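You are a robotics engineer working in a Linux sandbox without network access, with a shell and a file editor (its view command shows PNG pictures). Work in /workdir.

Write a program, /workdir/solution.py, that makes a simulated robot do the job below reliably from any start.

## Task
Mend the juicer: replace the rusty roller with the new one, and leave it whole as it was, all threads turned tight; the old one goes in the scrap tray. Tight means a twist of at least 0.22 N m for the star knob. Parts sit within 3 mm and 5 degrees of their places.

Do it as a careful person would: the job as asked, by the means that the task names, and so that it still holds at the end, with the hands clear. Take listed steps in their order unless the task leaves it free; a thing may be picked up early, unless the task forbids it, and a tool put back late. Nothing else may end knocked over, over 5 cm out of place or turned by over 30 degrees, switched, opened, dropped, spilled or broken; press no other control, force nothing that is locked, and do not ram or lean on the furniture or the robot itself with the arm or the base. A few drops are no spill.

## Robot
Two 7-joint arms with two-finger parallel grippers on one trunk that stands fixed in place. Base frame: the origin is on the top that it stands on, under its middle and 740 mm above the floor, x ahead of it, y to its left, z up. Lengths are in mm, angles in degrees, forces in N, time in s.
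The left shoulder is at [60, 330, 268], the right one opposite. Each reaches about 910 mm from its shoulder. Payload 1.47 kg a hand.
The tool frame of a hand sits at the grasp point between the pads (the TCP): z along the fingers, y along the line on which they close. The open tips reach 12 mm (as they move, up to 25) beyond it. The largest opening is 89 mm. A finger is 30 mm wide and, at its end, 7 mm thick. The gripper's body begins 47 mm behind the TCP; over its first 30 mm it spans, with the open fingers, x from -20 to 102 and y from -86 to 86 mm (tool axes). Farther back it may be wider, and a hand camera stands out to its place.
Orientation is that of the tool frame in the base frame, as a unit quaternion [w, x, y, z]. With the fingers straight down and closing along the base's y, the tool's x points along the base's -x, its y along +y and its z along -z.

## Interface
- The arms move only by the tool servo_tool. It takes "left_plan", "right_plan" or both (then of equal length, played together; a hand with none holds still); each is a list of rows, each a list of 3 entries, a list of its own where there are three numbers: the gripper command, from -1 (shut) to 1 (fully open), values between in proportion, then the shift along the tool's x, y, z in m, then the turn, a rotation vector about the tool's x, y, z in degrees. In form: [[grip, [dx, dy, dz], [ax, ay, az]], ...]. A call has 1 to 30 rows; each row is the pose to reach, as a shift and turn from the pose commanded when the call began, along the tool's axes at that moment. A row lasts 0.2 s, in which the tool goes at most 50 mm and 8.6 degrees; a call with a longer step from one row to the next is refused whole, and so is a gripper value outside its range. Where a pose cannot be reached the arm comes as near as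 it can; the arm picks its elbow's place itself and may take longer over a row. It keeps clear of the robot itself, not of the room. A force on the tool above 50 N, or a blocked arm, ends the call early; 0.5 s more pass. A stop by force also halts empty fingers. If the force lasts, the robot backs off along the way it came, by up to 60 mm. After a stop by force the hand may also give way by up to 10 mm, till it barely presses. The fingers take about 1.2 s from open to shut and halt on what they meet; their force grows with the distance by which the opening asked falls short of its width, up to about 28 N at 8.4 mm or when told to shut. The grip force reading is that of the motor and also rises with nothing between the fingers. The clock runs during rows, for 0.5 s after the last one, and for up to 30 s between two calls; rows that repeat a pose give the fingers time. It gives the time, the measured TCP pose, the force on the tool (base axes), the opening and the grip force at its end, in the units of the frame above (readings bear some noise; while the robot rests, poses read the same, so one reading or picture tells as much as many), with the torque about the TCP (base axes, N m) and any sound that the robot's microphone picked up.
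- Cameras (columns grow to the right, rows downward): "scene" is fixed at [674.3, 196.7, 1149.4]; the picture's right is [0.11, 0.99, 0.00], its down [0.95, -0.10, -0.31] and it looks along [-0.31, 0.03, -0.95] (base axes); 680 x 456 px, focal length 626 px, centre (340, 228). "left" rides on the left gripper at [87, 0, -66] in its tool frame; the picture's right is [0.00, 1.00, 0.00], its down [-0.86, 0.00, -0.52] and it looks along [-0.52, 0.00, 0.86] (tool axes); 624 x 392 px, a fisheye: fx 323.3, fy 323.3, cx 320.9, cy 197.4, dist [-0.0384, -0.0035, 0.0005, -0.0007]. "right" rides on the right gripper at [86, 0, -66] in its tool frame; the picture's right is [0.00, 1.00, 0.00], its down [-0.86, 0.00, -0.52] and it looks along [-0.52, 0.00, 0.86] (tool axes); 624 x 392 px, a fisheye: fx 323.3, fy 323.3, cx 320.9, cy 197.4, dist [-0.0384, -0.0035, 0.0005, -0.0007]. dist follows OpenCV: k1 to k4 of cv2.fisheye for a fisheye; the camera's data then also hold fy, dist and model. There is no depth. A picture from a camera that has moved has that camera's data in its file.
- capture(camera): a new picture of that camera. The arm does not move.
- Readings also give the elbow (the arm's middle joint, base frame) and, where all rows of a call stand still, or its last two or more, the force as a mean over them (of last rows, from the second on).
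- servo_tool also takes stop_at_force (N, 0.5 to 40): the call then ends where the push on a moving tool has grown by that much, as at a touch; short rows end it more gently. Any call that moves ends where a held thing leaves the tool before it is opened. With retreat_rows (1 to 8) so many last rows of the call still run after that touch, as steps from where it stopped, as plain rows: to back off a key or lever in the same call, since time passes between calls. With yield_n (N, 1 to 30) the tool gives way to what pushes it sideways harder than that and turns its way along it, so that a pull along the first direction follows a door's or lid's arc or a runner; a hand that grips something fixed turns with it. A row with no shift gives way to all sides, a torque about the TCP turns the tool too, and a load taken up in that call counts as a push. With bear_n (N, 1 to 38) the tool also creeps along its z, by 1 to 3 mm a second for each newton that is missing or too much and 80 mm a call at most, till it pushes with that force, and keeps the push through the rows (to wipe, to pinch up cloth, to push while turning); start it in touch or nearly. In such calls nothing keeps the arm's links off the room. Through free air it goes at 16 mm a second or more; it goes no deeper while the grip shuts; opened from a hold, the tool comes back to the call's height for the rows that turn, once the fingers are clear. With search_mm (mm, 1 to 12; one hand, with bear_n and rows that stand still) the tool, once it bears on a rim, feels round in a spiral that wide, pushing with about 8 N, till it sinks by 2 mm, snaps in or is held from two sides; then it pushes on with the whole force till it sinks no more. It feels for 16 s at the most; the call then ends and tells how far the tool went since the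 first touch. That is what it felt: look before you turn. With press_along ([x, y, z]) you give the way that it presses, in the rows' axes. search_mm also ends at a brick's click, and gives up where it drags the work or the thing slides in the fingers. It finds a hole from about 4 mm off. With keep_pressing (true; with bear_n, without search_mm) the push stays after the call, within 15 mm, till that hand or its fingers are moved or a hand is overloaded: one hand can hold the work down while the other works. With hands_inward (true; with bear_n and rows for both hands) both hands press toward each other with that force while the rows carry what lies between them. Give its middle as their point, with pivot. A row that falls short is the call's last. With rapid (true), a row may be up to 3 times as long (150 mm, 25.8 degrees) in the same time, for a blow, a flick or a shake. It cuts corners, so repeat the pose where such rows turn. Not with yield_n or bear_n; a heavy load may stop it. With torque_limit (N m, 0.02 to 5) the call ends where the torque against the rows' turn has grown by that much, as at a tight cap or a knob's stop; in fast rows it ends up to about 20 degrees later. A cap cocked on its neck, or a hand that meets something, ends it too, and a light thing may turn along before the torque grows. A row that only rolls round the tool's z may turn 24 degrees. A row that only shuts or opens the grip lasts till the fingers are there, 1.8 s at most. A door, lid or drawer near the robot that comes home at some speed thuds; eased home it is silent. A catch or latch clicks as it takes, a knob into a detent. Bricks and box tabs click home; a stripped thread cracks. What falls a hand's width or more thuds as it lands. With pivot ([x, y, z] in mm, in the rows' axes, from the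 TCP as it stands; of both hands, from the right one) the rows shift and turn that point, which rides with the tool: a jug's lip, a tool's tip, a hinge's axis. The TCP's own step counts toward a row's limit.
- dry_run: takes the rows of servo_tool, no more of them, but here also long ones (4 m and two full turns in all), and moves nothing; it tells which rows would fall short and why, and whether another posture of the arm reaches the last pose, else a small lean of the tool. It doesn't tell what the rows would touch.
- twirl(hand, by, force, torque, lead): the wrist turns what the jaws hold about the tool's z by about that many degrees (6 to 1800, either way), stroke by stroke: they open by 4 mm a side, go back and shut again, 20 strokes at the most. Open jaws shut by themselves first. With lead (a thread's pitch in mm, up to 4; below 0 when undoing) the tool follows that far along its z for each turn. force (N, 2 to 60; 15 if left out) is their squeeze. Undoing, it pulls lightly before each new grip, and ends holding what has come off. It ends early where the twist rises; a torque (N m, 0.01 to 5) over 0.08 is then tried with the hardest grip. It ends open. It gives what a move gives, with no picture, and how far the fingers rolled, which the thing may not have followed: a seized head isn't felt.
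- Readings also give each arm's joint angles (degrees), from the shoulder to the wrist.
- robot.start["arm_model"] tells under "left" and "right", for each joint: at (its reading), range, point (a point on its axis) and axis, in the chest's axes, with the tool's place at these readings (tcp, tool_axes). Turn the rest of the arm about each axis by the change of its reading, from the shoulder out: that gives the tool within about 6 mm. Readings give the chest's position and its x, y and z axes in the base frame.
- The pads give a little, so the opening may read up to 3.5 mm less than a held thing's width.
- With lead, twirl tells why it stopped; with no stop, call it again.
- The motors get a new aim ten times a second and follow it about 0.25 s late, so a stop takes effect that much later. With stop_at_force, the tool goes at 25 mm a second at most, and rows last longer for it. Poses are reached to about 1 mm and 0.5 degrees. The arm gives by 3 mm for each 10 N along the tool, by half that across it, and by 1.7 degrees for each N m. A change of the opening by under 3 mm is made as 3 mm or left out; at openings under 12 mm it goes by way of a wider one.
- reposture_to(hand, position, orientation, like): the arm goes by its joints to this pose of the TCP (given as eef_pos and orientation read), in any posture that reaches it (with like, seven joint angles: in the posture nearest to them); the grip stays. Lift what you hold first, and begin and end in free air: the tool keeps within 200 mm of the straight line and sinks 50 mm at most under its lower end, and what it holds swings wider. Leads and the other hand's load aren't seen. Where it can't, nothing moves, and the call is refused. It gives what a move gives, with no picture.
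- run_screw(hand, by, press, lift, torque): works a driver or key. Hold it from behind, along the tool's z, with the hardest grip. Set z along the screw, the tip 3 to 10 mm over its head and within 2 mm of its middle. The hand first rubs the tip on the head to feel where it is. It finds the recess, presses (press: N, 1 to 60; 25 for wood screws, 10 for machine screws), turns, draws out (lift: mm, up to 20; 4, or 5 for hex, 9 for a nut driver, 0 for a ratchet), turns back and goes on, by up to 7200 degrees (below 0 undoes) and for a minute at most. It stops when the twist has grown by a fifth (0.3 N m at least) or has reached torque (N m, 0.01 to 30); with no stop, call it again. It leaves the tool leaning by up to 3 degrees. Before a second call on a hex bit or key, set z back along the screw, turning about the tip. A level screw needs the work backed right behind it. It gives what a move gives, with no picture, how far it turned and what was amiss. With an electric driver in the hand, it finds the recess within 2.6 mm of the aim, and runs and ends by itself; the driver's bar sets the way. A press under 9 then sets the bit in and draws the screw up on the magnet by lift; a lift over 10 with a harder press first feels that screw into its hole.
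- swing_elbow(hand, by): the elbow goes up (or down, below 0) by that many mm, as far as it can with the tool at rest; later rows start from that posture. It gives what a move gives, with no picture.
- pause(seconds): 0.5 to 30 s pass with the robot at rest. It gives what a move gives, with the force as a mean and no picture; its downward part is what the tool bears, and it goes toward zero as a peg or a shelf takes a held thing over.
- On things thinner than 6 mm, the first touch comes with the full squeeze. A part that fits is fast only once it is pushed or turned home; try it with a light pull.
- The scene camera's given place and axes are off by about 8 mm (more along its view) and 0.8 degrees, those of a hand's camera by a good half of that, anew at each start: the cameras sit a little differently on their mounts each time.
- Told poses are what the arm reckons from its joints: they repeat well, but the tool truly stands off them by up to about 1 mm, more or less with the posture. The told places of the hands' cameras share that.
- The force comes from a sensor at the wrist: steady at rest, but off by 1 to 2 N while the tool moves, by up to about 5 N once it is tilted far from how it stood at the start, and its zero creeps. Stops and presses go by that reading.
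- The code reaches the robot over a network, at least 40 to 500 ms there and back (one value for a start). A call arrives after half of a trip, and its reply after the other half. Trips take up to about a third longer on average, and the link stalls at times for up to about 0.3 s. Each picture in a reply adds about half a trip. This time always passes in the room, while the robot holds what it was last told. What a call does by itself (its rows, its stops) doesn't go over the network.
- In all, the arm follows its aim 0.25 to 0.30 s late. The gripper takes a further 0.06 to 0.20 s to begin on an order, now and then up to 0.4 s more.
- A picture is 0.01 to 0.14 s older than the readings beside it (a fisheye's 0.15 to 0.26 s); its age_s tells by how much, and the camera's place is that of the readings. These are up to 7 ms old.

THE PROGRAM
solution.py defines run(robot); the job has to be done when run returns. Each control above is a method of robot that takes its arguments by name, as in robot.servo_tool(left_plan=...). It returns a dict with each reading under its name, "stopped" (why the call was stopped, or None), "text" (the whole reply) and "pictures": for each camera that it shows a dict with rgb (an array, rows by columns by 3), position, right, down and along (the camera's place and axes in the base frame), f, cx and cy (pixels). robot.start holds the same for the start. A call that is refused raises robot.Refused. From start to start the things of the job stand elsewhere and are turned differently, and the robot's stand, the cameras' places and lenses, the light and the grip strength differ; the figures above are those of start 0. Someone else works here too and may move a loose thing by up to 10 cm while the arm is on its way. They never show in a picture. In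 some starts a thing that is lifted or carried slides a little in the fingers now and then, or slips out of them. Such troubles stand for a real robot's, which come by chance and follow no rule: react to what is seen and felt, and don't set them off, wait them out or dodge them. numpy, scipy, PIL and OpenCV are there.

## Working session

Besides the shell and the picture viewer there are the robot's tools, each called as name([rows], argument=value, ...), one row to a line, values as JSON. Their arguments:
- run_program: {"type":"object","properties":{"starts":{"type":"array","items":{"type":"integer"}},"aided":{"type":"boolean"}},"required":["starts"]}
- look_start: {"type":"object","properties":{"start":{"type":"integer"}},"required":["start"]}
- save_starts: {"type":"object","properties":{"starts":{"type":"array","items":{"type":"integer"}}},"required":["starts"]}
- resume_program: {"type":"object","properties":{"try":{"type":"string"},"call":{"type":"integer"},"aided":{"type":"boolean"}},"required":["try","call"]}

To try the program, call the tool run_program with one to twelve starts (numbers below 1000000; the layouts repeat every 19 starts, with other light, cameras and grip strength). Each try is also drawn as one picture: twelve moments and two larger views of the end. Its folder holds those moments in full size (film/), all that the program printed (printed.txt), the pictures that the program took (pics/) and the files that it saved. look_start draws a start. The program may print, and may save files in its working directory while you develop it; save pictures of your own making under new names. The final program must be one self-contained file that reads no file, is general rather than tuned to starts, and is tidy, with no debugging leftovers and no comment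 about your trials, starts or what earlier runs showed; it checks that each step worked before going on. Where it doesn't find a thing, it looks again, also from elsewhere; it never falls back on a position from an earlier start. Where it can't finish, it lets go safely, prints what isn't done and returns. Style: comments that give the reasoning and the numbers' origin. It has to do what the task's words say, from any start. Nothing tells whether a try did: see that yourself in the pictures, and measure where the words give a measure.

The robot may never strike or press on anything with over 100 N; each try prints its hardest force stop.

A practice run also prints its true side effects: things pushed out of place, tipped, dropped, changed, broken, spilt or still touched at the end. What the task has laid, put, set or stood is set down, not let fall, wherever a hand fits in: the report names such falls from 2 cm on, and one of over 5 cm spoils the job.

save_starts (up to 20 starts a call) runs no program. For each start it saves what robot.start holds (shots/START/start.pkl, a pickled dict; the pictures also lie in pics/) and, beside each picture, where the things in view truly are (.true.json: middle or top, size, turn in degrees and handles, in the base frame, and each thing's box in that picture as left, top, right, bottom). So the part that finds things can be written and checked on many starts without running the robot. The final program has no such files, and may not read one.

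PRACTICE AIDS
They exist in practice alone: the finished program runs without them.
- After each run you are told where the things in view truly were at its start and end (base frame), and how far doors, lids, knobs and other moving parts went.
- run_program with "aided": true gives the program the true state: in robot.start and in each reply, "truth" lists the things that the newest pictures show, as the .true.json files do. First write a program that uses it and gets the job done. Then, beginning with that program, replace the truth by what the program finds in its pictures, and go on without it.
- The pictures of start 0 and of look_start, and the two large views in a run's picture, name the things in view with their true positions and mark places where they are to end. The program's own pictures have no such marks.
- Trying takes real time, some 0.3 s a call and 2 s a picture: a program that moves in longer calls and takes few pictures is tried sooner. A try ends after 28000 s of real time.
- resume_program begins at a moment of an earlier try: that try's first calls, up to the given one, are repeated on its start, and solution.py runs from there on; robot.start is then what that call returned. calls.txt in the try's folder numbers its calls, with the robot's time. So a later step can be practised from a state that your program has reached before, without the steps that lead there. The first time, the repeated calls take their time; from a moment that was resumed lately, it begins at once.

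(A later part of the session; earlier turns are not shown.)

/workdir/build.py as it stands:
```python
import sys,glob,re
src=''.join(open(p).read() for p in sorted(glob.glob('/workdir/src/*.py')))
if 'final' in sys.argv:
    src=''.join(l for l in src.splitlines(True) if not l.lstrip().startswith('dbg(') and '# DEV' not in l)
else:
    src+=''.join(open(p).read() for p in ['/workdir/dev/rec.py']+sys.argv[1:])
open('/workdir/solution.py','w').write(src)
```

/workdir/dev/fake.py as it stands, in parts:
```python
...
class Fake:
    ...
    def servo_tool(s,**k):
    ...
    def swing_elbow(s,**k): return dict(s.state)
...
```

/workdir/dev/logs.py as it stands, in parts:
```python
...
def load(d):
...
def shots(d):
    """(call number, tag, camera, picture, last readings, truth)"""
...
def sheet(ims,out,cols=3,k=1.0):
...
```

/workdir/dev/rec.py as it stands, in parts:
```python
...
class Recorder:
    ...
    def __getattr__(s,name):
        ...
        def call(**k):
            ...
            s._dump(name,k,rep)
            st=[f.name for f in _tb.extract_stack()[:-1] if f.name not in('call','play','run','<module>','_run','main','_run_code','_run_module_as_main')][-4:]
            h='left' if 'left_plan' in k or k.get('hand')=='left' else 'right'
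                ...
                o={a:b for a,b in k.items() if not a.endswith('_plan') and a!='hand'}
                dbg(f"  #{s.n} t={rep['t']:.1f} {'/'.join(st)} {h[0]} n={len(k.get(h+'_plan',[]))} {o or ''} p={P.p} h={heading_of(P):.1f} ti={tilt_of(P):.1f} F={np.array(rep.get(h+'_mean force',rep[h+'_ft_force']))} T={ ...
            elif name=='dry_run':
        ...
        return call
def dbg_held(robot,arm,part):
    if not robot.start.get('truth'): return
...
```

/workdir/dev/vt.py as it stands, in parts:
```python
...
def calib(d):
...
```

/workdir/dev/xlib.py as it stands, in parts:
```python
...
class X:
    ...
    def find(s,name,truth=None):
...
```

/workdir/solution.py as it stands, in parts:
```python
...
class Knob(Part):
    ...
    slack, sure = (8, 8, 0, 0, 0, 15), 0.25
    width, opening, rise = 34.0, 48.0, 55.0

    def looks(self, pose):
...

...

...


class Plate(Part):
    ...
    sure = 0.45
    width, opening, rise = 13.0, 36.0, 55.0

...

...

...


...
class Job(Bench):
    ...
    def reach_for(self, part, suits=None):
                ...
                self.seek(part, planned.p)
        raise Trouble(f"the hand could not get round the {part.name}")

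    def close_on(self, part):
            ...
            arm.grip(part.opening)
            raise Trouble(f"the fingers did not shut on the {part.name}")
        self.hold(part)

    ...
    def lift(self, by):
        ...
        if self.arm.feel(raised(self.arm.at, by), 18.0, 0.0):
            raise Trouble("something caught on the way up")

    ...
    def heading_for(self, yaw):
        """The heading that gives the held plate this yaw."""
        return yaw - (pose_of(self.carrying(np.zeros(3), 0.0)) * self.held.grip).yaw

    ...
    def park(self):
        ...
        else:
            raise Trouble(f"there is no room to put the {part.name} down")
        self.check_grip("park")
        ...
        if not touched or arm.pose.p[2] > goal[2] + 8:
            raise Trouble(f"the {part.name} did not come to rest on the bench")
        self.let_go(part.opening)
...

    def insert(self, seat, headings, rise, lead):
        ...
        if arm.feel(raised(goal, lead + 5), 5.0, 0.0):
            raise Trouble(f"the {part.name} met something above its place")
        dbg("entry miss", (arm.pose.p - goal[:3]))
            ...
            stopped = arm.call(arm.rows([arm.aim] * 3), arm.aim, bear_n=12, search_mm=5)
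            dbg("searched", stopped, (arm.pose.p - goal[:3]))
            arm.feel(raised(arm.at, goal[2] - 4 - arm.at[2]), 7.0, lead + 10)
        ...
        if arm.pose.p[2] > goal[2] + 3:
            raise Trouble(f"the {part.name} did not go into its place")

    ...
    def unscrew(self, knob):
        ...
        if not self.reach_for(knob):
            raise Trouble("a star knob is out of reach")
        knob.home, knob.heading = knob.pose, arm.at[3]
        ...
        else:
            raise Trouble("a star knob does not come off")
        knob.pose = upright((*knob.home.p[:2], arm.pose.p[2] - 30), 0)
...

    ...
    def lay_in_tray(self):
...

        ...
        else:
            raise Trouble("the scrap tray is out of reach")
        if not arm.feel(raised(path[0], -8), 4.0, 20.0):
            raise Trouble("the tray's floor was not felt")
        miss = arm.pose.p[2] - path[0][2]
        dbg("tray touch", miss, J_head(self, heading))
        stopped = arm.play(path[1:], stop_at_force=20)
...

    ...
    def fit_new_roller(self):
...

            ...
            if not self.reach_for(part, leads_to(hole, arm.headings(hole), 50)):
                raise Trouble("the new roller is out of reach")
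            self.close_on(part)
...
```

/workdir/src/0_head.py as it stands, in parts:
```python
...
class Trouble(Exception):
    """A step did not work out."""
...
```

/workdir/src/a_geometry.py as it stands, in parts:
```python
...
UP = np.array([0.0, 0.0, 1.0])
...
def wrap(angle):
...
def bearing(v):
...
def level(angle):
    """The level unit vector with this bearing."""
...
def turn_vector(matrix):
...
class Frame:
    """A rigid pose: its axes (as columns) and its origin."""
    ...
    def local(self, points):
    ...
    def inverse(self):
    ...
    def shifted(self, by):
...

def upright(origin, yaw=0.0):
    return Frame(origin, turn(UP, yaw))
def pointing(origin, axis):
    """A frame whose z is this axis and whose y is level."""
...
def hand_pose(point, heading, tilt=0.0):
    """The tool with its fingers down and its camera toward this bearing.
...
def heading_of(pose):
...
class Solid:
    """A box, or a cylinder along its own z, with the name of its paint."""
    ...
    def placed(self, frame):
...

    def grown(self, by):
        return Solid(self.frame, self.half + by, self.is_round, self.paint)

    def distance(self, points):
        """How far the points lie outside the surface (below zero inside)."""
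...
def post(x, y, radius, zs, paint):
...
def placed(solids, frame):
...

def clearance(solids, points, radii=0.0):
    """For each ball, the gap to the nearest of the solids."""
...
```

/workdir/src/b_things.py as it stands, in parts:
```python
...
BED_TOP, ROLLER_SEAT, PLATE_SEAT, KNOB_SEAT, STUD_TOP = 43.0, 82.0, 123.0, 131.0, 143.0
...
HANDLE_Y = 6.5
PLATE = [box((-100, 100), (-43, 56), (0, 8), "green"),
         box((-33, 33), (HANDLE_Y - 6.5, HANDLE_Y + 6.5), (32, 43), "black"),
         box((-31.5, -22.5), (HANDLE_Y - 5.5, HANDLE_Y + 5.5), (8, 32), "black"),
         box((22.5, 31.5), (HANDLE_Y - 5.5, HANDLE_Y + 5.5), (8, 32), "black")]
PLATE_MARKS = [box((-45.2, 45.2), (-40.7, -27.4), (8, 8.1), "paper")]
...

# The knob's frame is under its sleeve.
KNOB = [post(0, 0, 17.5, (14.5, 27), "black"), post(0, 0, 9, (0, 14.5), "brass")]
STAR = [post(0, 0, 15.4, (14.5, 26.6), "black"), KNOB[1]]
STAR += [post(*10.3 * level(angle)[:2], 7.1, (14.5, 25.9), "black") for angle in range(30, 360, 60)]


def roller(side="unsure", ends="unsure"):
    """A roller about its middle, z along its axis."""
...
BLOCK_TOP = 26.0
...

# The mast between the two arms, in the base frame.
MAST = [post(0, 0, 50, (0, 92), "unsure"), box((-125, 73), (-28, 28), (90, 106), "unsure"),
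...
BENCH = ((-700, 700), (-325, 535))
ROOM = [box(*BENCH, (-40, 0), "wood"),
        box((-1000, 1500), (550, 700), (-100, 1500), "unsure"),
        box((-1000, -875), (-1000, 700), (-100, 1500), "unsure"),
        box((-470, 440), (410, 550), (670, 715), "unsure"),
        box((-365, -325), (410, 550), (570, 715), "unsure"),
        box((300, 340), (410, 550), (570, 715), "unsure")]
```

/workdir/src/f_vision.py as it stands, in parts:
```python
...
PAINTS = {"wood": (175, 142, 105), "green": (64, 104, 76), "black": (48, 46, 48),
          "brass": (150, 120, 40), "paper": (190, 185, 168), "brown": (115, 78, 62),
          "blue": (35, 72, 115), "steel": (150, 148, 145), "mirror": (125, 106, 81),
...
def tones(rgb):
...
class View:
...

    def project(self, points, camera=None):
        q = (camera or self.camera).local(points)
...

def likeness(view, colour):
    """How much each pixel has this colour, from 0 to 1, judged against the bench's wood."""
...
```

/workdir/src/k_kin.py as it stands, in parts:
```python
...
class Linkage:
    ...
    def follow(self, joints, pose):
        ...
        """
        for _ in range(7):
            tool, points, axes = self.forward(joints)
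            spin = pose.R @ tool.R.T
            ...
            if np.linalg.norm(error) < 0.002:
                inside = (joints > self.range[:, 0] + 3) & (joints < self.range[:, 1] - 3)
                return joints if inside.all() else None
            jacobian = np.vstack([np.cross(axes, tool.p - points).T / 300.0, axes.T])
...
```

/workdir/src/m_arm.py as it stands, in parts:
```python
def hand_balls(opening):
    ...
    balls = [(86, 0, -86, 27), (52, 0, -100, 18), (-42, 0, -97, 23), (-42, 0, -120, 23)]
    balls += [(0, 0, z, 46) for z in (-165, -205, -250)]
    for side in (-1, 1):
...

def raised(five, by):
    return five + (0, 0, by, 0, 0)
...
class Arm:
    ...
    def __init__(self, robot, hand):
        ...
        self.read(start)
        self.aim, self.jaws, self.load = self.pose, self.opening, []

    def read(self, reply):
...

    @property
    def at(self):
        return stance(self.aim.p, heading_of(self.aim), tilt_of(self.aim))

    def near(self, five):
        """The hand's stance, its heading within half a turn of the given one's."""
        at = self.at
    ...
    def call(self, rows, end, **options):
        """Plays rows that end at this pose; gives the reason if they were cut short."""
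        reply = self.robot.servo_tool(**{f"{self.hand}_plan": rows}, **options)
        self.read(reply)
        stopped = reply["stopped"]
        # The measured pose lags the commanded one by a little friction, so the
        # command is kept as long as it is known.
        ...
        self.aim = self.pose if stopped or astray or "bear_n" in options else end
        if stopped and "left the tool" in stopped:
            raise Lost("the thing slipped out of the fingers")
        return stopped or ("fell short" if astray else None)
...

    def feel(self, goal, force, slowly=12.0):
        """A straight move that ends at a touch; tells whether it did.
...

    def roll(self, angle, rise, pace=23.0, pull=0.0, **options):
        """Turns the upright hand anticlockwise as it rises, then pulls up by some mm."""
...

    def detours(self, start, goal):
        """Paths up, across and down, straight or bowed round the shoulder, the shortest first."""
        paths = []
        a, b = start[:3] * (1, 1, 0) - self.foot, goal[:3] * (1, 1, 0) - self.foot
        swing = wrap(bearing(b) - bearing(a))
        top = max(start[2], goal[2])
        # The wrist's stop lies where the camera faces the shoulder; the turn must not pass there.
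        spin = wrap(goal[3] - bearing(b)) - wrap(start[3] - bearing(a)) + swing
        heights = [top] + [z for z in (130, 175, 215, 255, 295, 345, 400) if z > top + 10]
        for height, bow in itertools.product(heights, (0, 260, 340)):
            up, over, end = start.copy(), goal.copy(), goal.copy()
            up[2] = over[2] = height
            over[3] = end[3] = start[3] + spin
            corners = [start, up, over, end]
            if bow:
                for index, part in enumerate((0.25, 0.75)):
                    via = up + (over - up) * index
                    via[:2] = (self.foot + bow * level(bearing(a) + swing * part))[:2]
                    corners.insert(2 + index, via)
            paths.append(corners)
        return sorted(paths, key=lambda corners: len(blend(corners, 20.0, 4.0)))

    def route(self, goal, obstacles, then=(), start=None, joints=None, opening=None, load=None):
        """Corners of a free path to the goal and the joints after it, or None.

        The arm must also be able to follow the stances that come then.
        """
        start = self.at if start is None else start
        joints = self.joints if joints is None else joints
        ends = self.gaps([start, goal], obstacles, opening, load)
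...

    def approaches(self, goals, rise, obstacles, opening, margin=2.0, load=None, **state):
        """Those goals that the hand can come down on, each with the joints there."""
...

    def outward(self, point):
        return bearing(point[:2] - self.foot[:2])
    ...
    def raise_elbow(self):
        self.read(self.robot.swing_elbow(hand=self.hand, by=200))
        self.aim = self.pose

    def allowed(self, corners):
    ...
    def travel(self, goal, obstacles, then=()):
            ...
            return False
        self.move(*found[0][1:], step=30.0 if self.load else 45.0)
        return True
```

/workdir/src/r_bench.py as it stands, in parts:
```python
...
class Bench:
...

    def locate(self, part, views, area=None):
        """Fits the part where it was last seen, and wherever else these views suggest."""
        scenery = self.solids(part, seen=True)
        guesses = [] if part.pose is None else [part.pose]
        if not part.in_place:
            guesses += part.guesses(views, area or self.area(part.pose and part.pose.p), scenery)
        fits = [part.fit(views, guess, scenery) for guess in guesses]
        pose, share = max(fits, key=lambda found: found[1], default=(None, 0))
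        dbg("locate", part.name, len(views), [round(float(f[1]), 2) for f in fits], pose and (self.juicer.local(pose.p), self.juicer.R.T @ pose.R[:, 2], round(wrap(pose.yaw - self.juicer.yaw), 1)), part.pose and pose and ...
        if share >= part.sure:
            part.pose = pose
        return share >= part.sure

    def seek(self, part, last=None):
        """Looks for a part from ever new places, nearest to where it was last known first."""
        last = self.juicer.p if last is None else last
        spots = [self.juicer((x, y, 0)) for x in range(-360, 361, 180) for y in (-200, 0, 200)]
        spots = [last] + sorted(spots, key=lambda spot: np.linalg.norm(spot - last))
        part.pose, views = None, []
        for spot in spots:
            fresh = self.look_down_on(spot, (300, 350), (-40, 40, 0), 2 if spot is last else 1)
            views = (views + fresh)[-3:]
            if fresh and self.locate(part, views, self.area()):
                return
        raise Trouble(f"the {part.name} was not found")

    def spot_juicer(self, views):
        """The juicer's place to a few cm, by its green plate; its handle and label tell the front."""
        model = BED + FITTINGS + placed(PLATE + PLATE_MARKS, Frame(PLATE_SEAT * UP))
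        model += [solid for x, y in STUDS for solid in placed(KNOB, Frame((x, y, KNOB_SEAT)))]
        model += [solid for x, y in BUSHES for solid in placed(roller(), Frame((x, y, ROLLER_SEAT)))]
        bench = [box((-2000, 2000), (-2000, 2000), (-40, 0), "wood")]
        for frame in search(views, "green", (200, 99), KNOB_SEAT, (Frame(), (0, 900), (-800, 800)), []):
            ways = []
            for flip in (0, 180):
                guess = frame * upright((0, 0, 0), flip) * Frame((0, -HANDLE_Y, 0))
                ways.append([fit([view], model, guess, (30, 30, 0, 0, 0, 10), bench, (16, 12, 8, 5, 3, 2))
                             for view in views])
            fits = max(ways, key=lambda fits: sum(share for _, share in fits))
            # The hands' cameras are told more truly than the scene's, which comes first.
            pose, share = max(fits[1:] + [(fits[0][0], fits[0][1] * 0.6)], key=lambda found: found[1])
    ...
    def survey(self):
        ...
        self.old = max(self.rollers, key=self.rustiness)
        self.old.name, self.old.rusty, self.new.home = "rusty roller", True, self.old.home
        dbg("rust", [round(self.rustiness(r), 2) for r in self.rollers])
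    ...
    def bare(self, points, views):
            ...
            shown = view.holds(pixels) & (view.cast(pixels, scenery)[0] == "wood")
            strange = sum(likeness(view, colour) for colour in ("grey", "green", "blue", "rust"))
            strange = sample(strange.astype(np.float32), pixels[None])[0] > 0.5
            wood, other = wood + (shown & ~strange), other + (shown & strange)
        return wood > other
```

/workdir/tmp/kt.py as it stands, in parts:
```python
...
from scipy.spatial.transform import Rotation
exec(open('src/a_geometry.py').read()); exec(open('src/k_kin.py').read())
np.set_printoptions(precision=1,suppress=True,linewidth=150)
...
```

View /workdir/runs/014_start6/film.png

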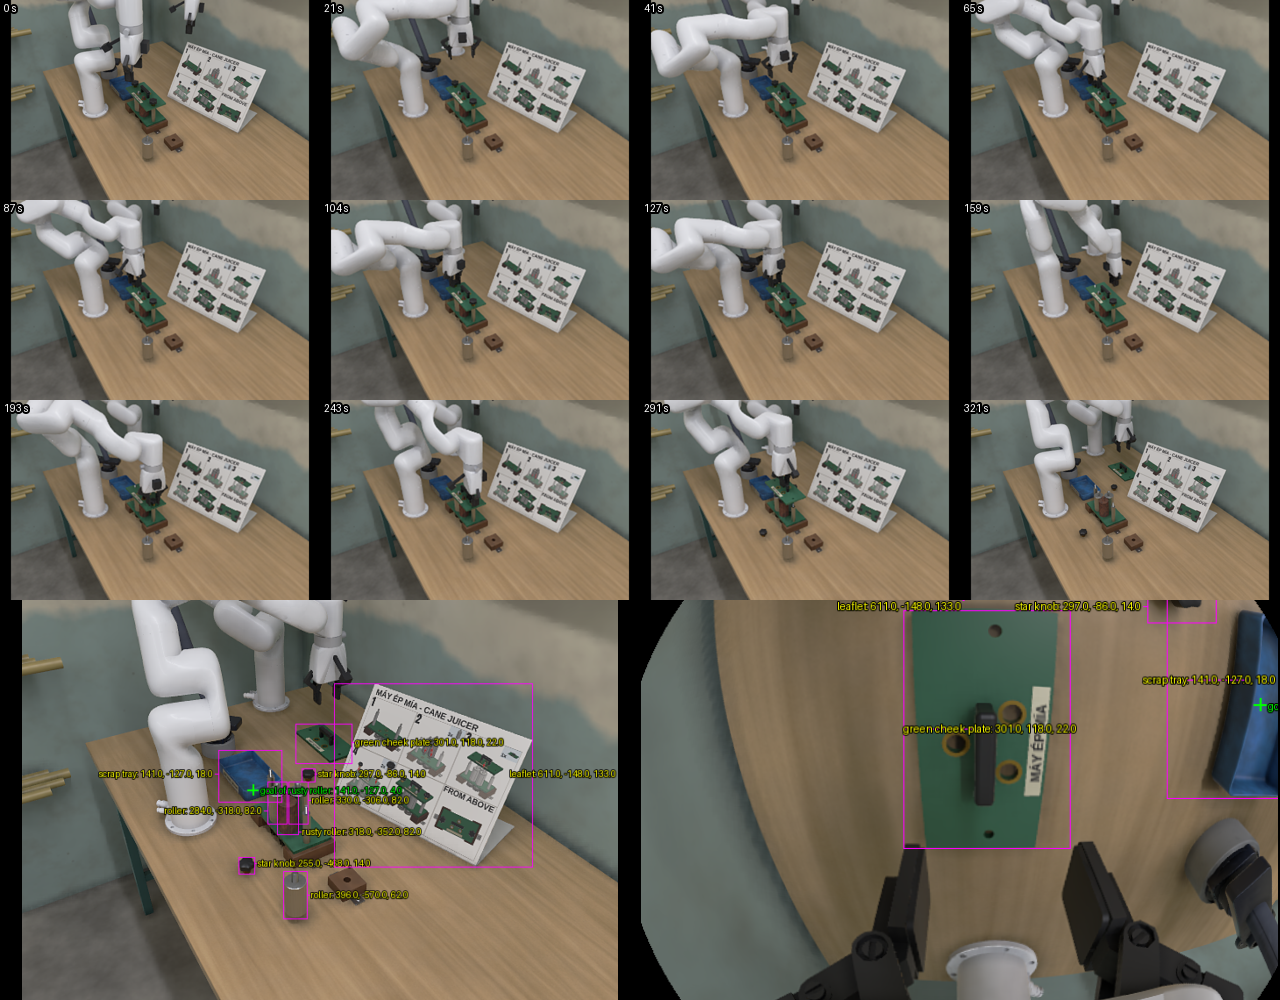

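```bash
cd /workdir && python3 build.py && cat > tmp/d1.py <<'E'
exec(open('/workdir/dev/vt.py').read())
def dbg(*a): pass
L=load('014_start6'); 
class R: pass
r=R(); r.start=L[0][2]; job=Job(r); job.arm,job.idle=job.arms[1],job.arms[0]
for a in job.arms: a.read(L[139][2]); a.aim=a.pose
J,M=calib('014_start6'); job.settle(J)
job.knobs[0].pose=J*upright((-179,161,0)); job.knobs[1].pose=J*upright((61,-139,0)); job.plate.pose=J*upright((-320,300,0))
job.leaflet.pose=J*upright((113,246,0),16.4); job.tray.pose=J*upright((-260,19,0)); job.new.pose=J*upright((234,-113,62))
arm=job.arm; obs=job.solids(); part=job.rollers[0]
print('idle',job.idle.pose.p,job.idle.joints)
for g in part.grasps(arm):
    goal=raised(g,80); start=arm.at; ends=arm.gaps([start,goal],obs,56); print(g,ends)
    for corners in arm.detours(start,goal)[:8]:
        st=np.array([start]+blend(corners,12.,6.))
        near=[min(gap,18)-1+0.15*np.linalg.norm((st-f)[:,:2],axis=1) for gap,f in zip(ends,(start,corners[-1]))]
        ok=not (arm.gaps(st,obs,56)<np.minimum(17,np.minimum(*near))).any()
        q=arm.joints; out=[]
        for f in blend(corners,50.,15.):
            q=arm.linkage.follow(q,pose_of(f))
            if q is None: out.append('X'); break
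            b=arm.body(q); out.append(int(clearance(obs,b[1:,:3],b[1:,3]).min()))
        b=arm.body(arm.joints)
        print(len(corners),corners[1][2],ok,int(clearance(obs,b[1:,:3],b[1:,3]).min()),out,None if q is None else q.round())
print(arm.linkage.forward(arm.joints)[1])
E
python3 tmp/d1.py
```

```text
idle [233.2 229.8 330. ] [ -3.9 -59.9  17.2 141.   15.1  97.5   6.8]
[ 317.28 -352.54  115.    -74.93    0.  ] [26.88 37.87]
4 195.0 False 27 [31, 35, 84, 128, 164, 172, 173, 171, 167, 160, 151, 145] [-22. -44.  16. 158.  12.  66.  59.]
6 195.0 False 27 [31, 35, 83, 125, 161, 165, 172, 184, 195, 186, 167, 162, 159] [-18. -44.  12. 158.   9.  65.  62.]
4 215.0 False 27 [31, 33, 36, 86, 130, 167, 185, 187, 187, 183, 177, 169, 162, 164] [-17. -44.  11. 158.   8.  65.  62.]
6 195.0 False 27 [31, 35, 78, 117, 150, 169, 172, 170, 165, 164, 171, 155, 142, 130] [-26. -45.  19. 158.  15.  66.  56.]
6 215.0 False 27 [31, 33, 36, 85, 127, 164, 179, 187, 199, 210, 209, 191, 186, 183, 184] [-11. -43.   6. 158.   4.  65.  66.]
6 215.0 False 27 [31, 33, 36, 80, 119, 151, 175, 177, 177, 172, 170, 175, 160, 148, 138, 140] [-24. -45.  17. 158.  13.  66.  58.]
4 255.0 False 27 [31, 34, 36, 38, 89, 126, 164, 173, 175, 175, 171, 166, 160, 155, 156, 158] [-19. -44.  12. 158.   9.  65.  61.]
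6 255.0 False 27 [31, 34, 36, 38, 87, 119, 154, 156, 164, 176, 184, 173, 156, 154, 153, 154, 156] [-19. -44.  13. 158.  10.  65.  61.]
[ 317.28 -352.54  115.    105.07    0.  ] [26.88 37.87]
4 195.0 False 27 [31, 35, 82, 106, 146, 160, 172, 184, 194, 202, 210, 216, 222] [  -1.  -43.   -4.  158.   -3.   65. -107.]
4 215.0 False 27 [31, 33, 36, 84, 117, 153, 182, 192, 204, 217, 226, 233, 236, 239, 229] [   7.  -43.  -11.  158.   -8.   65. -103.]
4 255.0 False 27 [31, 34, 36, 38, 88, 118, 154, 185, 195, 208, 222, 233, 237, 240, 244, 244, 230] [  11.  -44.  -14.  158.  -11.   66. -100.]
4 295.0 False 27 [32, 35, 38, 39, 83, 121, 156, 192, 204, 217, 232, 238, 242, 246, 247, 247, 230] [ 15. -45. -18. 158. -14.  66. -97.]
4 345.0 False 27 [32, 35, 38, 39, 40, 'X'] None
6 195.0 False 27 [31, 35, 78, 117, 150, 169, 172, 184, 194, 202, 210, 217, 224, 230, 231, 231, 228, 226, 226, 226, 229] [   5.  -43.   -9.  158.   -7.   65. -104.]
6 195.0 False 27 [31, 35, 83, 125, 161, 165, 172, 184, 197, 210, 222, 233, 231, 229, 228, 227, 227, 228, 227, 228, 231] [ 25. -48. -27. 157. -21.  69. -91.]
6 215.0 False 27 [31, 33, 36, 80, 119, 151, 175, 177, 189, 200, 209, 216, 224, 230, 234, 234, 233, 233, 232, 238, 242, 241, 230] [   8.  -44.  -12.  158.   -9.   65. -102.]
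[[  60.03 -330.11  267.9 ]
 [  60.03 -330.11  267.9 ]
 [ -11.5  -194.29  517.45]
 [  19.51 -153.98  504.41]
 [ 241.14   70.71  350.52]
 [ 241.14   70.71  350.52]
 [ 301.33  116.74  253.35]]
```

```bash
cd /workdir && for s in 1 2 4 14; do echo == $s; grep -A3 -E '^grip new|^in hand (insert|entry) new|^depth' runs/014_start$s/trace.txt | grep -E '^(grip new|in hand.*new|   truth|depth)' | cut -c1-170 | tr -s ' ' | head -12; grep '^locate new' runs/014_start$s/trace.txt | sed 's/array//g' | tr -s ' '| cut -c1-150; done; grep -n 'twirl' runs/015_start*/trace.txt | cut -c1-200; python3 - <<'E'
import sys; sys.path[:0]=['/workdir/dev']
from logs import *
ims=[]
for d in ('014_start1','014_start2','014_start4','014_start14'):
    _,S=shots(d); i=[k for k,s in enumerate(S) if s[1]=='gripped'][4]
    ims+=[(f'{d} {S[j][0]} {S[j][1]}',S[j][3]['rgb']) for j in (i-1,i,i+2)]
sheet(ims,'/workdir/tmp/a.png',3,0.8)
E
```

```text
== 1
grip new roller [ 3.65 -0.03 32.2 ] [-0.21 0. -0.98]
in hand gripped new roller [-0.08 0.03 0.04] [ 0.06 0.02 -0.01] 0.24 foot [-0.04 -0.07 0.03]
 truth in tool [ 2.92 0.46 33.12] tilt 0 est [ 3.65 -0.03 32.2 ] axis [-0.21 0. -0.98]
in hand insert new roller [-0.4 -0.15 -1.85] [ 0.12 0.37 -0.02] 0.81 foot [ 0.2 -0.35 -1.96]
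 truth in tool [ 2.93 0.33 33.23] tilt 0 est [ 3.46 -0.25 30.33] axis [-0.22 0.01 -0.98]
in hand entry new roller [-0.3 0.19 0.71] [ 0.05 1.21 -0.02] 0.59 foot [1.61 0.1 0.33]
 truth in tool [ 2.67 -0.23 32.77] tilt 0 est [ 3.8 -0.09 30.95] axis [-0.24 0.01 -0.97]
depth [ 0.08 -0.22 2.99]
depth [ 0.23 -0. 0.17]
depth [0. 0.16 1.5 ]
depth [ 0.26 -0.12 3.14]
depth [ 0.26 -0.32 2.04]
locate new roller 8 [0.77, 0.08, 0.0, 0.0, 0.0, 0.0, 0.0, 0.0] (([ 210.62, -155.44, 62.72]), ([0., 0., 1.]), 134.9) None
locate new roller 1 [0.55, 0.54, 0.0, 0.0, 0.12, 0.0, 0.14, 0.0] (([ 210.71, -154.71, 62.82]), ([0., 0., 1.]), 134.9) 0.7
locate new roller 1 [0.35] (([ 210.59, -154.75, 62.75]), ([0., 0., 1.]), 134.9) 0.1
locate new roller 1 [0.68] (([ 25.1 , -14.18, 81.6 ]), ([0., 0., 1.]), 134.9) 1.7
== 2
grip new roller [-0.12 -0. 33.14] [-0. -0.01 -1. ]
in hand gripped new roller [ 0.1 0.38 -0.32] [ 0.06 -0.66 -0. ] 0.71 foot [-1. 0.27 -0.32]
 truth in tool [-0.16 0.19 34. ] tilt 0 est [-0.4 0.34 32.82] axis [ 0.01 -0.01 -1. ]
in hand insert new roller [-1.52 -0.04 -0.15] [ 0.07 1.8 -0.01] 0.79 foot [ 1.47 -0.15 -0.16]
 truth in tool [-0.44 -0.34 33.7 ] tilt 1 est [-0.88 0.26 32.67] axis [-0.02 -0. -1. ]
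in hand entry new roller [-0. -0.09 0.39] [-0.16 -0.04 0.01] 0.57 foot [-0.06 0.19 0.39]
 truth in tool [-0.47 0.17 34.21] tilt 1 est [-0.91 0.27 33.05] axis [-0.02 -0.01 -1. ]
depth [ 0.17 -0.29 1.3 ]
depth [ 0.02 -0.18 -0.12]
depth [0.38 0.04 2.09]
depth [0.24 0.25 2.16]
locate new roller 8 [0.6, 0.04, 0.03, 0.05, 0.06, 0.15, 0.0, 0.1] (([319.45, 27.12, 62.24]), ([0., 0., 1.]), 135.0) None
locate new roller 1 [0.73, 0.73, 0.0, 0.13, 0.11, 0.0, 0.12, 0.0, 0.0] (([318.42, 27.48, 62.33]), ([0., 0., 1.]), 135.0) 1.1
locate new roller 1 [0.77, 0.76, 0.15, 0.55, 0.05, 0.0, 0.0, 0.07] (([318.61, 27.32, 62.86]), ([0., 0., 1.]), 135.0) 0.6
locate new roller 1 [0.57] (([ 24.24, -13.12, 81.73]), ([0., 0., 1.]), 135.0) 1.2
== 4
grip new roller [ 0.64 0.05 35.69] [ 0. -0. -1.]
in hand gripped new roller [ 0.26 -0.21 -0.56] [-0.11 -0.35 -0. ] 0.48 foot [-0.34 -0.01 -0.56]
 truth in tool [ 0.34 0.29 36.3 ] tilt 0 est [ 0.69 -0.09 35.14] axis [ 0.01 -0. -1. ]
in hand insert new roller [-0.7 -0.33 0.52] [-0.11 0.21 -0.01] 0.73 foot [-0.34 -0.14 0.52]
 truth in tool [-0.04 0.25 37. ] tilt 0 est [ 0.12 -0.35 35.66] axis [ 0.01 -0.01 -1. ]
in hand entry new roller [-0.05 -0.21 -0.54] [ 0.03 -0.05 -0. ] 0.72 foot [-0.13 -0.26 -0.54]
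 truth in tool [-0.74 0.05 36.2 ] tilt 0 est [ 0.04 -0.58 35.12] axis [ 0.01 -0.01 -1. ]
depth [-0.44 -0.26 0.63]
depth [-0.64 0.13 0.44]
depth [ 0.1 -0.05 0.96]
depth [-0.09 -0.19 1.84]
locate new roller 8 [0.73, 0.09, 0.0, 0.0, 0.0, 0.0, 0.0, 0.0] (([107. , 128.8 , 61.56]), ([0., 0., 1.]), 45.0) None
locate new roller 1 [0.69, 0.69, 0.16, 0.31, 0.13, 0.12, 0.37, 0.12] (([106.71, 128.44, 62.15]), ([0., 0., 1.]), 45.0) 0.7
locate new roller 1 [0.62, 0.62, 0.04, 0.0, 0.09, 0.09, 0.1, 0.18] (([106.98, 128.71, 62.61]), ([0., 0., 1.]), 45.0) 0.6
locate new roller 1 [0.34] (([ 23.11, -13.98, 82.18]), ([0., 0., 1.]), 45.0) 0.2
== 14
grip new roller [ 0.13 0.3 33.39] [ 0. 0. -1.]
in hand gripped new roller [-0. -0.57 -0.66] [-0.25 -0.96 0. ] 0.45 foot [-1.59 -0.15 -0.67]
 truth in tool [ 1.3 0.41 33.1 ] tilt 1 est [-0.43 -0.12 32.73] axis [ 0.02 -0. -1. ]
in hand insert new roller [ 0.39 0.53 -0.25] [-0.16 -0.16 -0. ] 0.73 foot [ 0.12 0.8 -0.25]
 truth in tool [ 1.68 0.2 32.73] tilt 1 est [-0.14 0.51 32.48] axis [ 0.02 -0. -1. ]
in hand entry new roller [ 1.44 -0.07 -0.68] [-0.38 1.01 -0.01] 0.7 foot [ 3.1 0.56 -0.68]
 truth in tool [ 1.2 0.66 32.73] tilt 1 est [ 1.88 0.66 31.79] axis [ 0. -0.01 -1. ]
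depth [0.14 0.19 0.74]
depth [ 0.42 -0.33 0.3 ]
locate new roller 8 [0.68, 0.0, 0.0, 0.0, 0.0, 0.04, 0.0, 0.04] (([ -7.47, -136.25, 62.07]), ([0., 0., 1.]), 45.0) None
locate new roller 1 [0.48, 0.46, 0.09, 0.09, 0.16, 0.16, 0.13, 0.21] (([ -6.78, -137.11, 61.39]), ([0., 0., 1.]), 45.0) 1.3
locate new roller 1 [0.46, 0.48, 0.1, 0.11, 0.11, 0.09, 0.11, 0.0] (([ -7.3 , -136.73, 61.71]), ([0., 0., 1.]), 45.0) 0.7
locate new roller 1 [0.43] (([ 23.79, -14.07, 82.21]), ([0., 0., 1.]), 45.0) 0.4
```

View /workdir/tmp/a.png

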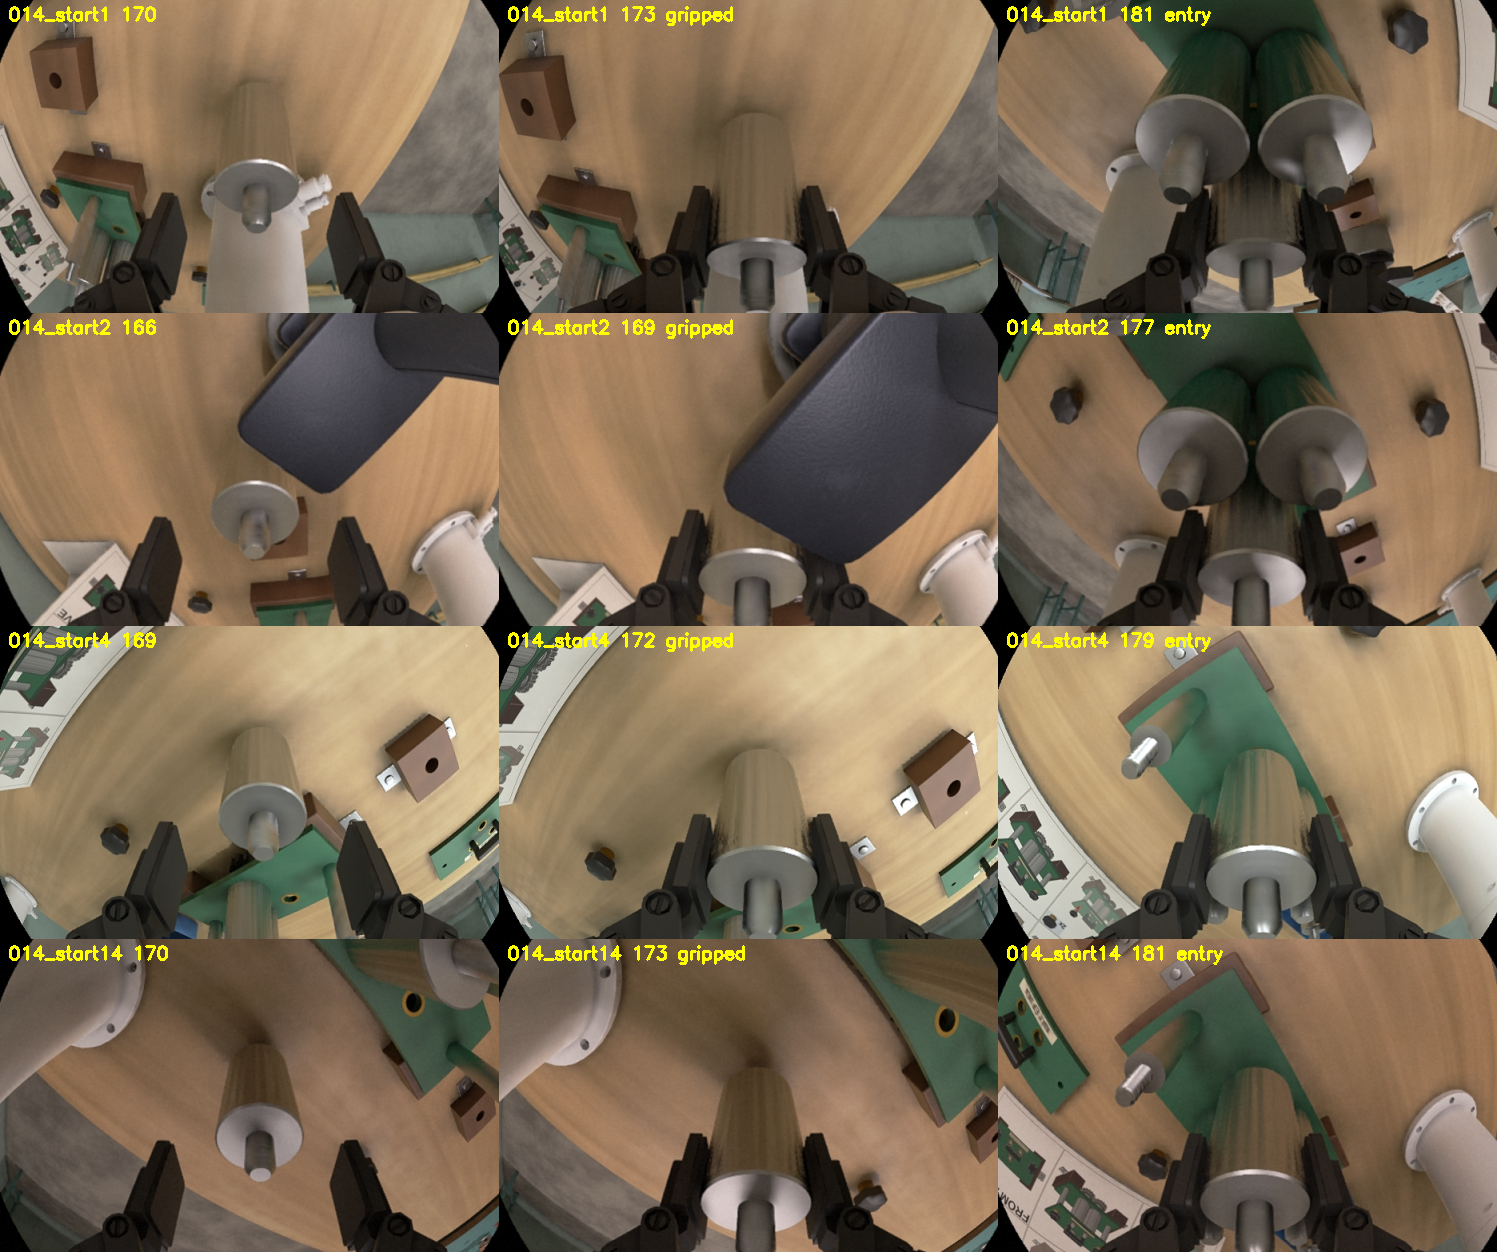

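```bash
cd /workdir && cp -r src tmp/src_v1 && python3 - <<'E'
import re
def sub(path,a,b,n=1):
    s=open(path).read(); assert s.count(a)>=1,(path,a[:50]); open(path,'w').write(s.replace(a,b) if n==0 else s.replace(a,b,n))

# geometry
sub('src/a_geometry.py','''    def grown(self, by):
        return Solid(self.frame, self.half + by, self.is_round, self.paint)

''','''    @property
    def lowest(self):
        x, y, z = np.abs(self.frame.R[2]) * self.half
        return self.frame.p[2] - z - (math.hypot(x, y) if self.is_round else x + y)

''')
sub('src/a_geometry.py','''def clearance(solids''','''def lowest(solids):
    return min(solid.lowest for solid in solids)


def clearance(solids''')

# vision
s=open('src/f_vision.py').read()
s=s[:s.index('def likeness')]+'''def likeness(shades, colour):
    """How much these tones have this colour, from 0 to 1."""
    red, blue, light = np.moveaxis(shades, -1, 0)
    dark = tones(PAINTS["wood"])[2] - light
    if colour == "green":
        return ramp(-red, 0.1, 0.25) * ramp(-blue, 0.05, 0.15)
    if colour == "blue":
        return ramp(blue - red, 0.15, 0.3) * ramp(blue, 0.05, 0.15)
    if colour == "black":
        return ramp(dark, 0.1, 0.2) * ramp(np.hypot(red, blue), 0.2, 0.12)
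    if colour == "rust":
        return ramp(red, 0.24, 0.32) * ramp(dark, 0.03, 0.1)
    return ramp(red - blue, 0.33, 0.2) * ramp(red, -0.25, -0.1)


def evidence(view, colour, scenery):
    """How like the colour each pixel is, and for every third one how far ahead that tells anything.

    A pixel tells nothing about what is behind a known thing, nor where that thing has the colour itself.
    """
    coarse = np.stack(np.meshgrid(*(np.arange(0.0, n + 2, 3) for n in view.size)), -1)
    paints, depths = view.cast(coarse.reshape(-1, 2), scenery)
    plain = [paint for paint, rgb in PAINTS.items() if likeness(tones(rgb), colour) < 0.2]
    depths = (depths * np.isin(paints, plain)).reshape(coarse.shape[:2]).astype(np.float32)
    return likeness(view.balanced(), colour).astype(np.float32), cv2.erode(depths, np.ones((3, 3)))


def search(views, colour, size, height, area, scenery, count=3, floors=(0.0,)):
    """The likeliest upright frames, on one of the floors, under a patch of this colour, size and height.

    area is a frame and the spans of x and y in it.
    """
    frame, xs, ys = area
    cell = max(3.0, min(size) / 16)
    grid = frame(np.stack(np.meshgrid(np.arange(*xs, cell), np.arange(*ys, cell), 0.0), -1)[:, :, 0])
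    span = np.arange(-int(max(size) * 0.75 / cell) - 4, int(max(size) * 0.75 / cell) + 5) * cell
    offsets = np.stack(np.meshgrid(span, span, 0.0), -1)[:, :, 0]
    yaws = np.arange(0, 180, 1200 / max(size)) if len(size) == 2 else [0.0]
    maps = [evidence(view, colour, scenery) for view in views]
    scores = np.zeros((len(floors), len(yaws)) + grid.shape[:2], np.float32)
    for floor, layer in zip(floors, scores):
        places = grid + (floor + height) * UP
        total, weight = np.zeros((2,) + grid.shape[:2], np.float32)
        for view, (like, depths) in zip(views, maps):
            pixels, apart = view.project(places), np.linalg.norm(view.camera.p - places, axis=-1)
            # Steep views tell the most.
            worth = ((view.camera.p[2] - floor - height) / apart) ** 2
            worth *= view.holds(pixels) & (sample(depths, pixels / 3) > apart - 15)
            total += worth * sample(like, pixels)
            weight += worth
        # What no view shows doesn't count for the patch, and counts half against its rim.
        within, around = total / (weight + 0.03), (total + 0.015) / (weight + 0.03)
        for yaw, score in zip(yaws, layer):
            patch = Solid(upright((0, 0, 0), yaw), (size[0] / 2, size[-1] / 2, 1e3), len(size) == 1, colour)
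            outside = patch.distance(offsets)
            inner, rim = outside < 0, (outside > cell) & (outside < 4 * cell)
            score += cv2.filter2D(within, -1, inner / inner.sum()) - 0.7 * cv2.filter2D(around, -1, rim / rim.sum())
    frames = []
    while len(frames) < count and scores.max() > 0.12:
        floor, yaw, *peak = np.unravel_index(scores.argmax(), scores.shape)
        place = grid[tuple(peak)]
        frames.append(upright(place + floors[floor] * UP, frame.yaw + yaws[yaw]))
        scores[:, :, np.linalg.norm(grid - place, axis=-1) < 0.6 * min(size)] = 0
    return frames
'''
s=s.replace('''    def project(self, points, camera=None):''','''    def balanced(self):
        """The tones without this camera's brightness and cast, which the bench's wood gives away."""
        red, blue, light = np.moveaxis(self.tones, -1, 0)
        wooden = (red > 0.08) & (blue < -0.15) & (light > 1.5)
        if wooden.sum() < 2000:
            return self.tones
        return self.tones - np.median(self.tones[wooden], 0) + tones(PAINTS["wood"])

    def project(self, points, camera=None):''')
open('src/f_vision.py','w').write(s)

# linkage: a joint that is already near its stop may stay there or leave
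sub('src/k_kin.py','''        for _ in range(7):
            tool''','''        # Joints keep 3 degrees off their stops, or as far as they were.
        low, high = np.minimum(self.range[:, 0] + 3, joints), np.maximum(self.range[:, 1] - 3, joints)
        for _ in range(7):
            tool''')
sub('src/k_kin.py','''                inside = (joints > self.range[:, 0] + 3) & (joints < self.range[:, 1] - 3)
                return joints if inside.all() else None''','''                return joints if ((joints >= low) & (joints <= high)).all() else None''')

# arm
A='src/m_arm.py'
sub(A,'''    balls += [(0, 0, z, 46) for z in (-165, -205, -250)]''','''    balls += [(0, 0, -79, 32)] + [(0, 0, z, 46) for z in (-165, -205, -250)]''')
sub(A,'''def raised(five, by):''','''def pinch(point, heading, tilt, depth, floor=0.0):
    """The stance that has a point between the pads, depth mm beyond the TCP.

    Where the pads' lower corner would come within 4 mm of the floor, the point moves toward that corner.
    """
    spot, corner = hand_pose((0, 0, 0), heading, tilt)([(0, 0, depth), (-15 * np.sign(tilt), 0, 24)])
    below = spot[2] - corner[2]
    spot += (corner - spot) * np.clip((floor + 4 + below - point[2]) / below, 0, 0.85)
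    return stance(point - spot, heading, tilt)


def raised(five, by):''')
sub(A,'''        self.aim, self.jaws, self.load = self.pose, self.opening, []
''','''        self.aim, self.jaws = self.pose, self.opening
        self.load, self.load_width = [], 0.0
        self.dice = np.random.default_rng(0)

    def order(self, control, **arguments):
        try:
            reply = getattr(self.robot, control)(**arguments)
        except self.robot.Refused as refusal:
            raise Trouble(f"the robot refused an order ({refusal})") from refusal
        self.read(reply)
        return reply["stopped"]
''')
sub(A,'''        reply = self.robot.servo_tool(**{f"{self.hand}_plan": rows}, **options)
        self.read(reply)
        stopped = reply["stopped"]
''','''        stopped = self.order("servo_tool", **{f"{self.hand}_plan": rows}, **options)
''')
sub(A,'''        if stopped and "left the tool" in stopped:
''','''        # A thing may also go between two calls; then only the opening tells.
        if "left the tool" in (stopped or "") or self.load and self.opening < self.load_width - 4:
''')
sub(A,'''    def feel(self, goal, force, slowly=12.0):''','''    def feel(self, goal, force, slowly=0.0):''')
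sub(A,'''    def roll(self, angle''','''    def touch_down(self, goal, force, slowly):
        """Sinks to the goal and up to 8 mm further; gives how far above it the touch came."""
        touched = self.feel(raised(goal, -8), force, slowly + 8)
        return self.pose.p[2] - goal[2] if touched else -math.inf

    def roll(self, angle''')
s=open(A).read()
a=s.index('    def detours('); b=s.index('    def route(')
s=s[:a]+'''    def detours(self, start, goal):
        """Paths up, across and down, straight or bowed round the shoulder, the shortest first.

        After them come the same paths with their corners shaken, to get out from under something.
        """
        paths = []
        a, b = start[:3] * (1, 1, 0) - self.foot, goal[:3] * (1, 1, 0) - self.foot
        swing = wrap(bearing(b) - bearing(a))
        top = max(start[2], goal[2])
        # The wrist's stop lies where the camera faces the shoulder; the turn must not pass there.
        spin = wrap(goal[3] - bearing(b)) - wrap(start[3] - bearing(a)) + swing
        heights = [top] + [z for z in (130, 175, 215, 255, 295, 345, 400) if z > top + 10]
        for height, bow in itertools.product(heights, (0, 260, 340)):
            up, over, end = start.copy(), goal.copy(), goal.copy()
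            up[2] = over[2] = height
            over[3] = end[3] = start[3] + spin
            corners = [start, up, over, end]
            if bow:
                for index, part in enumerate((0.25, 0.75)):
                    via = up + (over - up) * index
                    via[:2] = (self.foot + bow * level(bearing(a) + swing * part))[:2]
                    corners.insert(2 + index, via)
            paths.append(corners)
        paths.sort(key=lambda corners: len(blend(corners, 20.0, 4.0)))
        yield from paths
        for corners in paths * 2:
            yield [start, *(five + self.dice.normal(0, (55, 55, 25, 0, 0)) for five in corners[1:-1]), corners[-1]]

'''+s[b:]
a=s.index('    def approaches('); b=s.index('    def outward(')
s=s[:a]+'''    def approaches(self, goals, rise, obstacles, opening, load=None, **state):
        """Those goals that the hand can come straight down on from rise mm, each with the joints there."""
        for goal in goals:
            above = raised(goal, rise)
            if (self.spans(goal) and self.gaps([goal], obstacles, opening, [])[0] >= 1
                    and self.gaps(blend([goal, above], 8.0, 8.0), obstacles, opening, []).min() >= 1):
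                found = self.route(above, obstacles, [goal], opening=opening, load=load, **state)
                if found:
                    yield goal, found[1]

    def spans(self, five):
        """A quick test of reach: the wrist, 247 mm behind the TCP, can be 150 to 680 mm from the shoulder."""
        return 150 < np.linalg.norm(pose_of(five)((0, 0, -247)) - self.linkage.shoulder) < 680

    def go_above(self, goals, rise, obstacles, opening, suits=None):
        """Goes rise mm above the first goal that will do, and gives that goal, or None."""
        for goal, joints in self.approaches(goals, rise, obstacles, opening):
            if (suits is None or suits(goal, joints)) and self.travel(raised(goal, rise), obstacles, [goal]):
                return goal
        return None

'''+s[b:]
s=s.replace('''        self.read(self.robot.swing_elbow(hand=self.hand, by=200))
        self.aim = self.pose
''','''        """The elbow drifts sideways as the hand moves about; at its top it is clear of everything."""
        self.order("swing_elbow", hand=self.hand, by=200)
        self.aim = self.pose
''')
s=s.replace("step=30.0 if self.load else 45.0","step=20.0 if self.load else 45.0")
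open(A,'w').write(s)
E
cat > src/p_parts.py <<'E'


# ---------------------------------------------------------------------------
# The parts: how each is found, and how it may be gripped
# ---------------------------------------------------------------------------

class Part:
    """A thing with its pose on the bench or, while it is held, its pose in the tool's frame (grip)."""

    colour, size, height = "", (), 0.0  # the patch that the search looks for
    sure = 0.3  # the share of its edges that a fit must find; a fit to bare bench gets under 0.2
    slack = (15, 10)  # how far a guess may be off, in mm and degrees
    foot, middle = 0.0, 0.0  # heights on its own axis
    handled = False  # what is handled may fall, and come to rest anyhow

    def __init__(self, name, model):
        self.name, self.model = name, model
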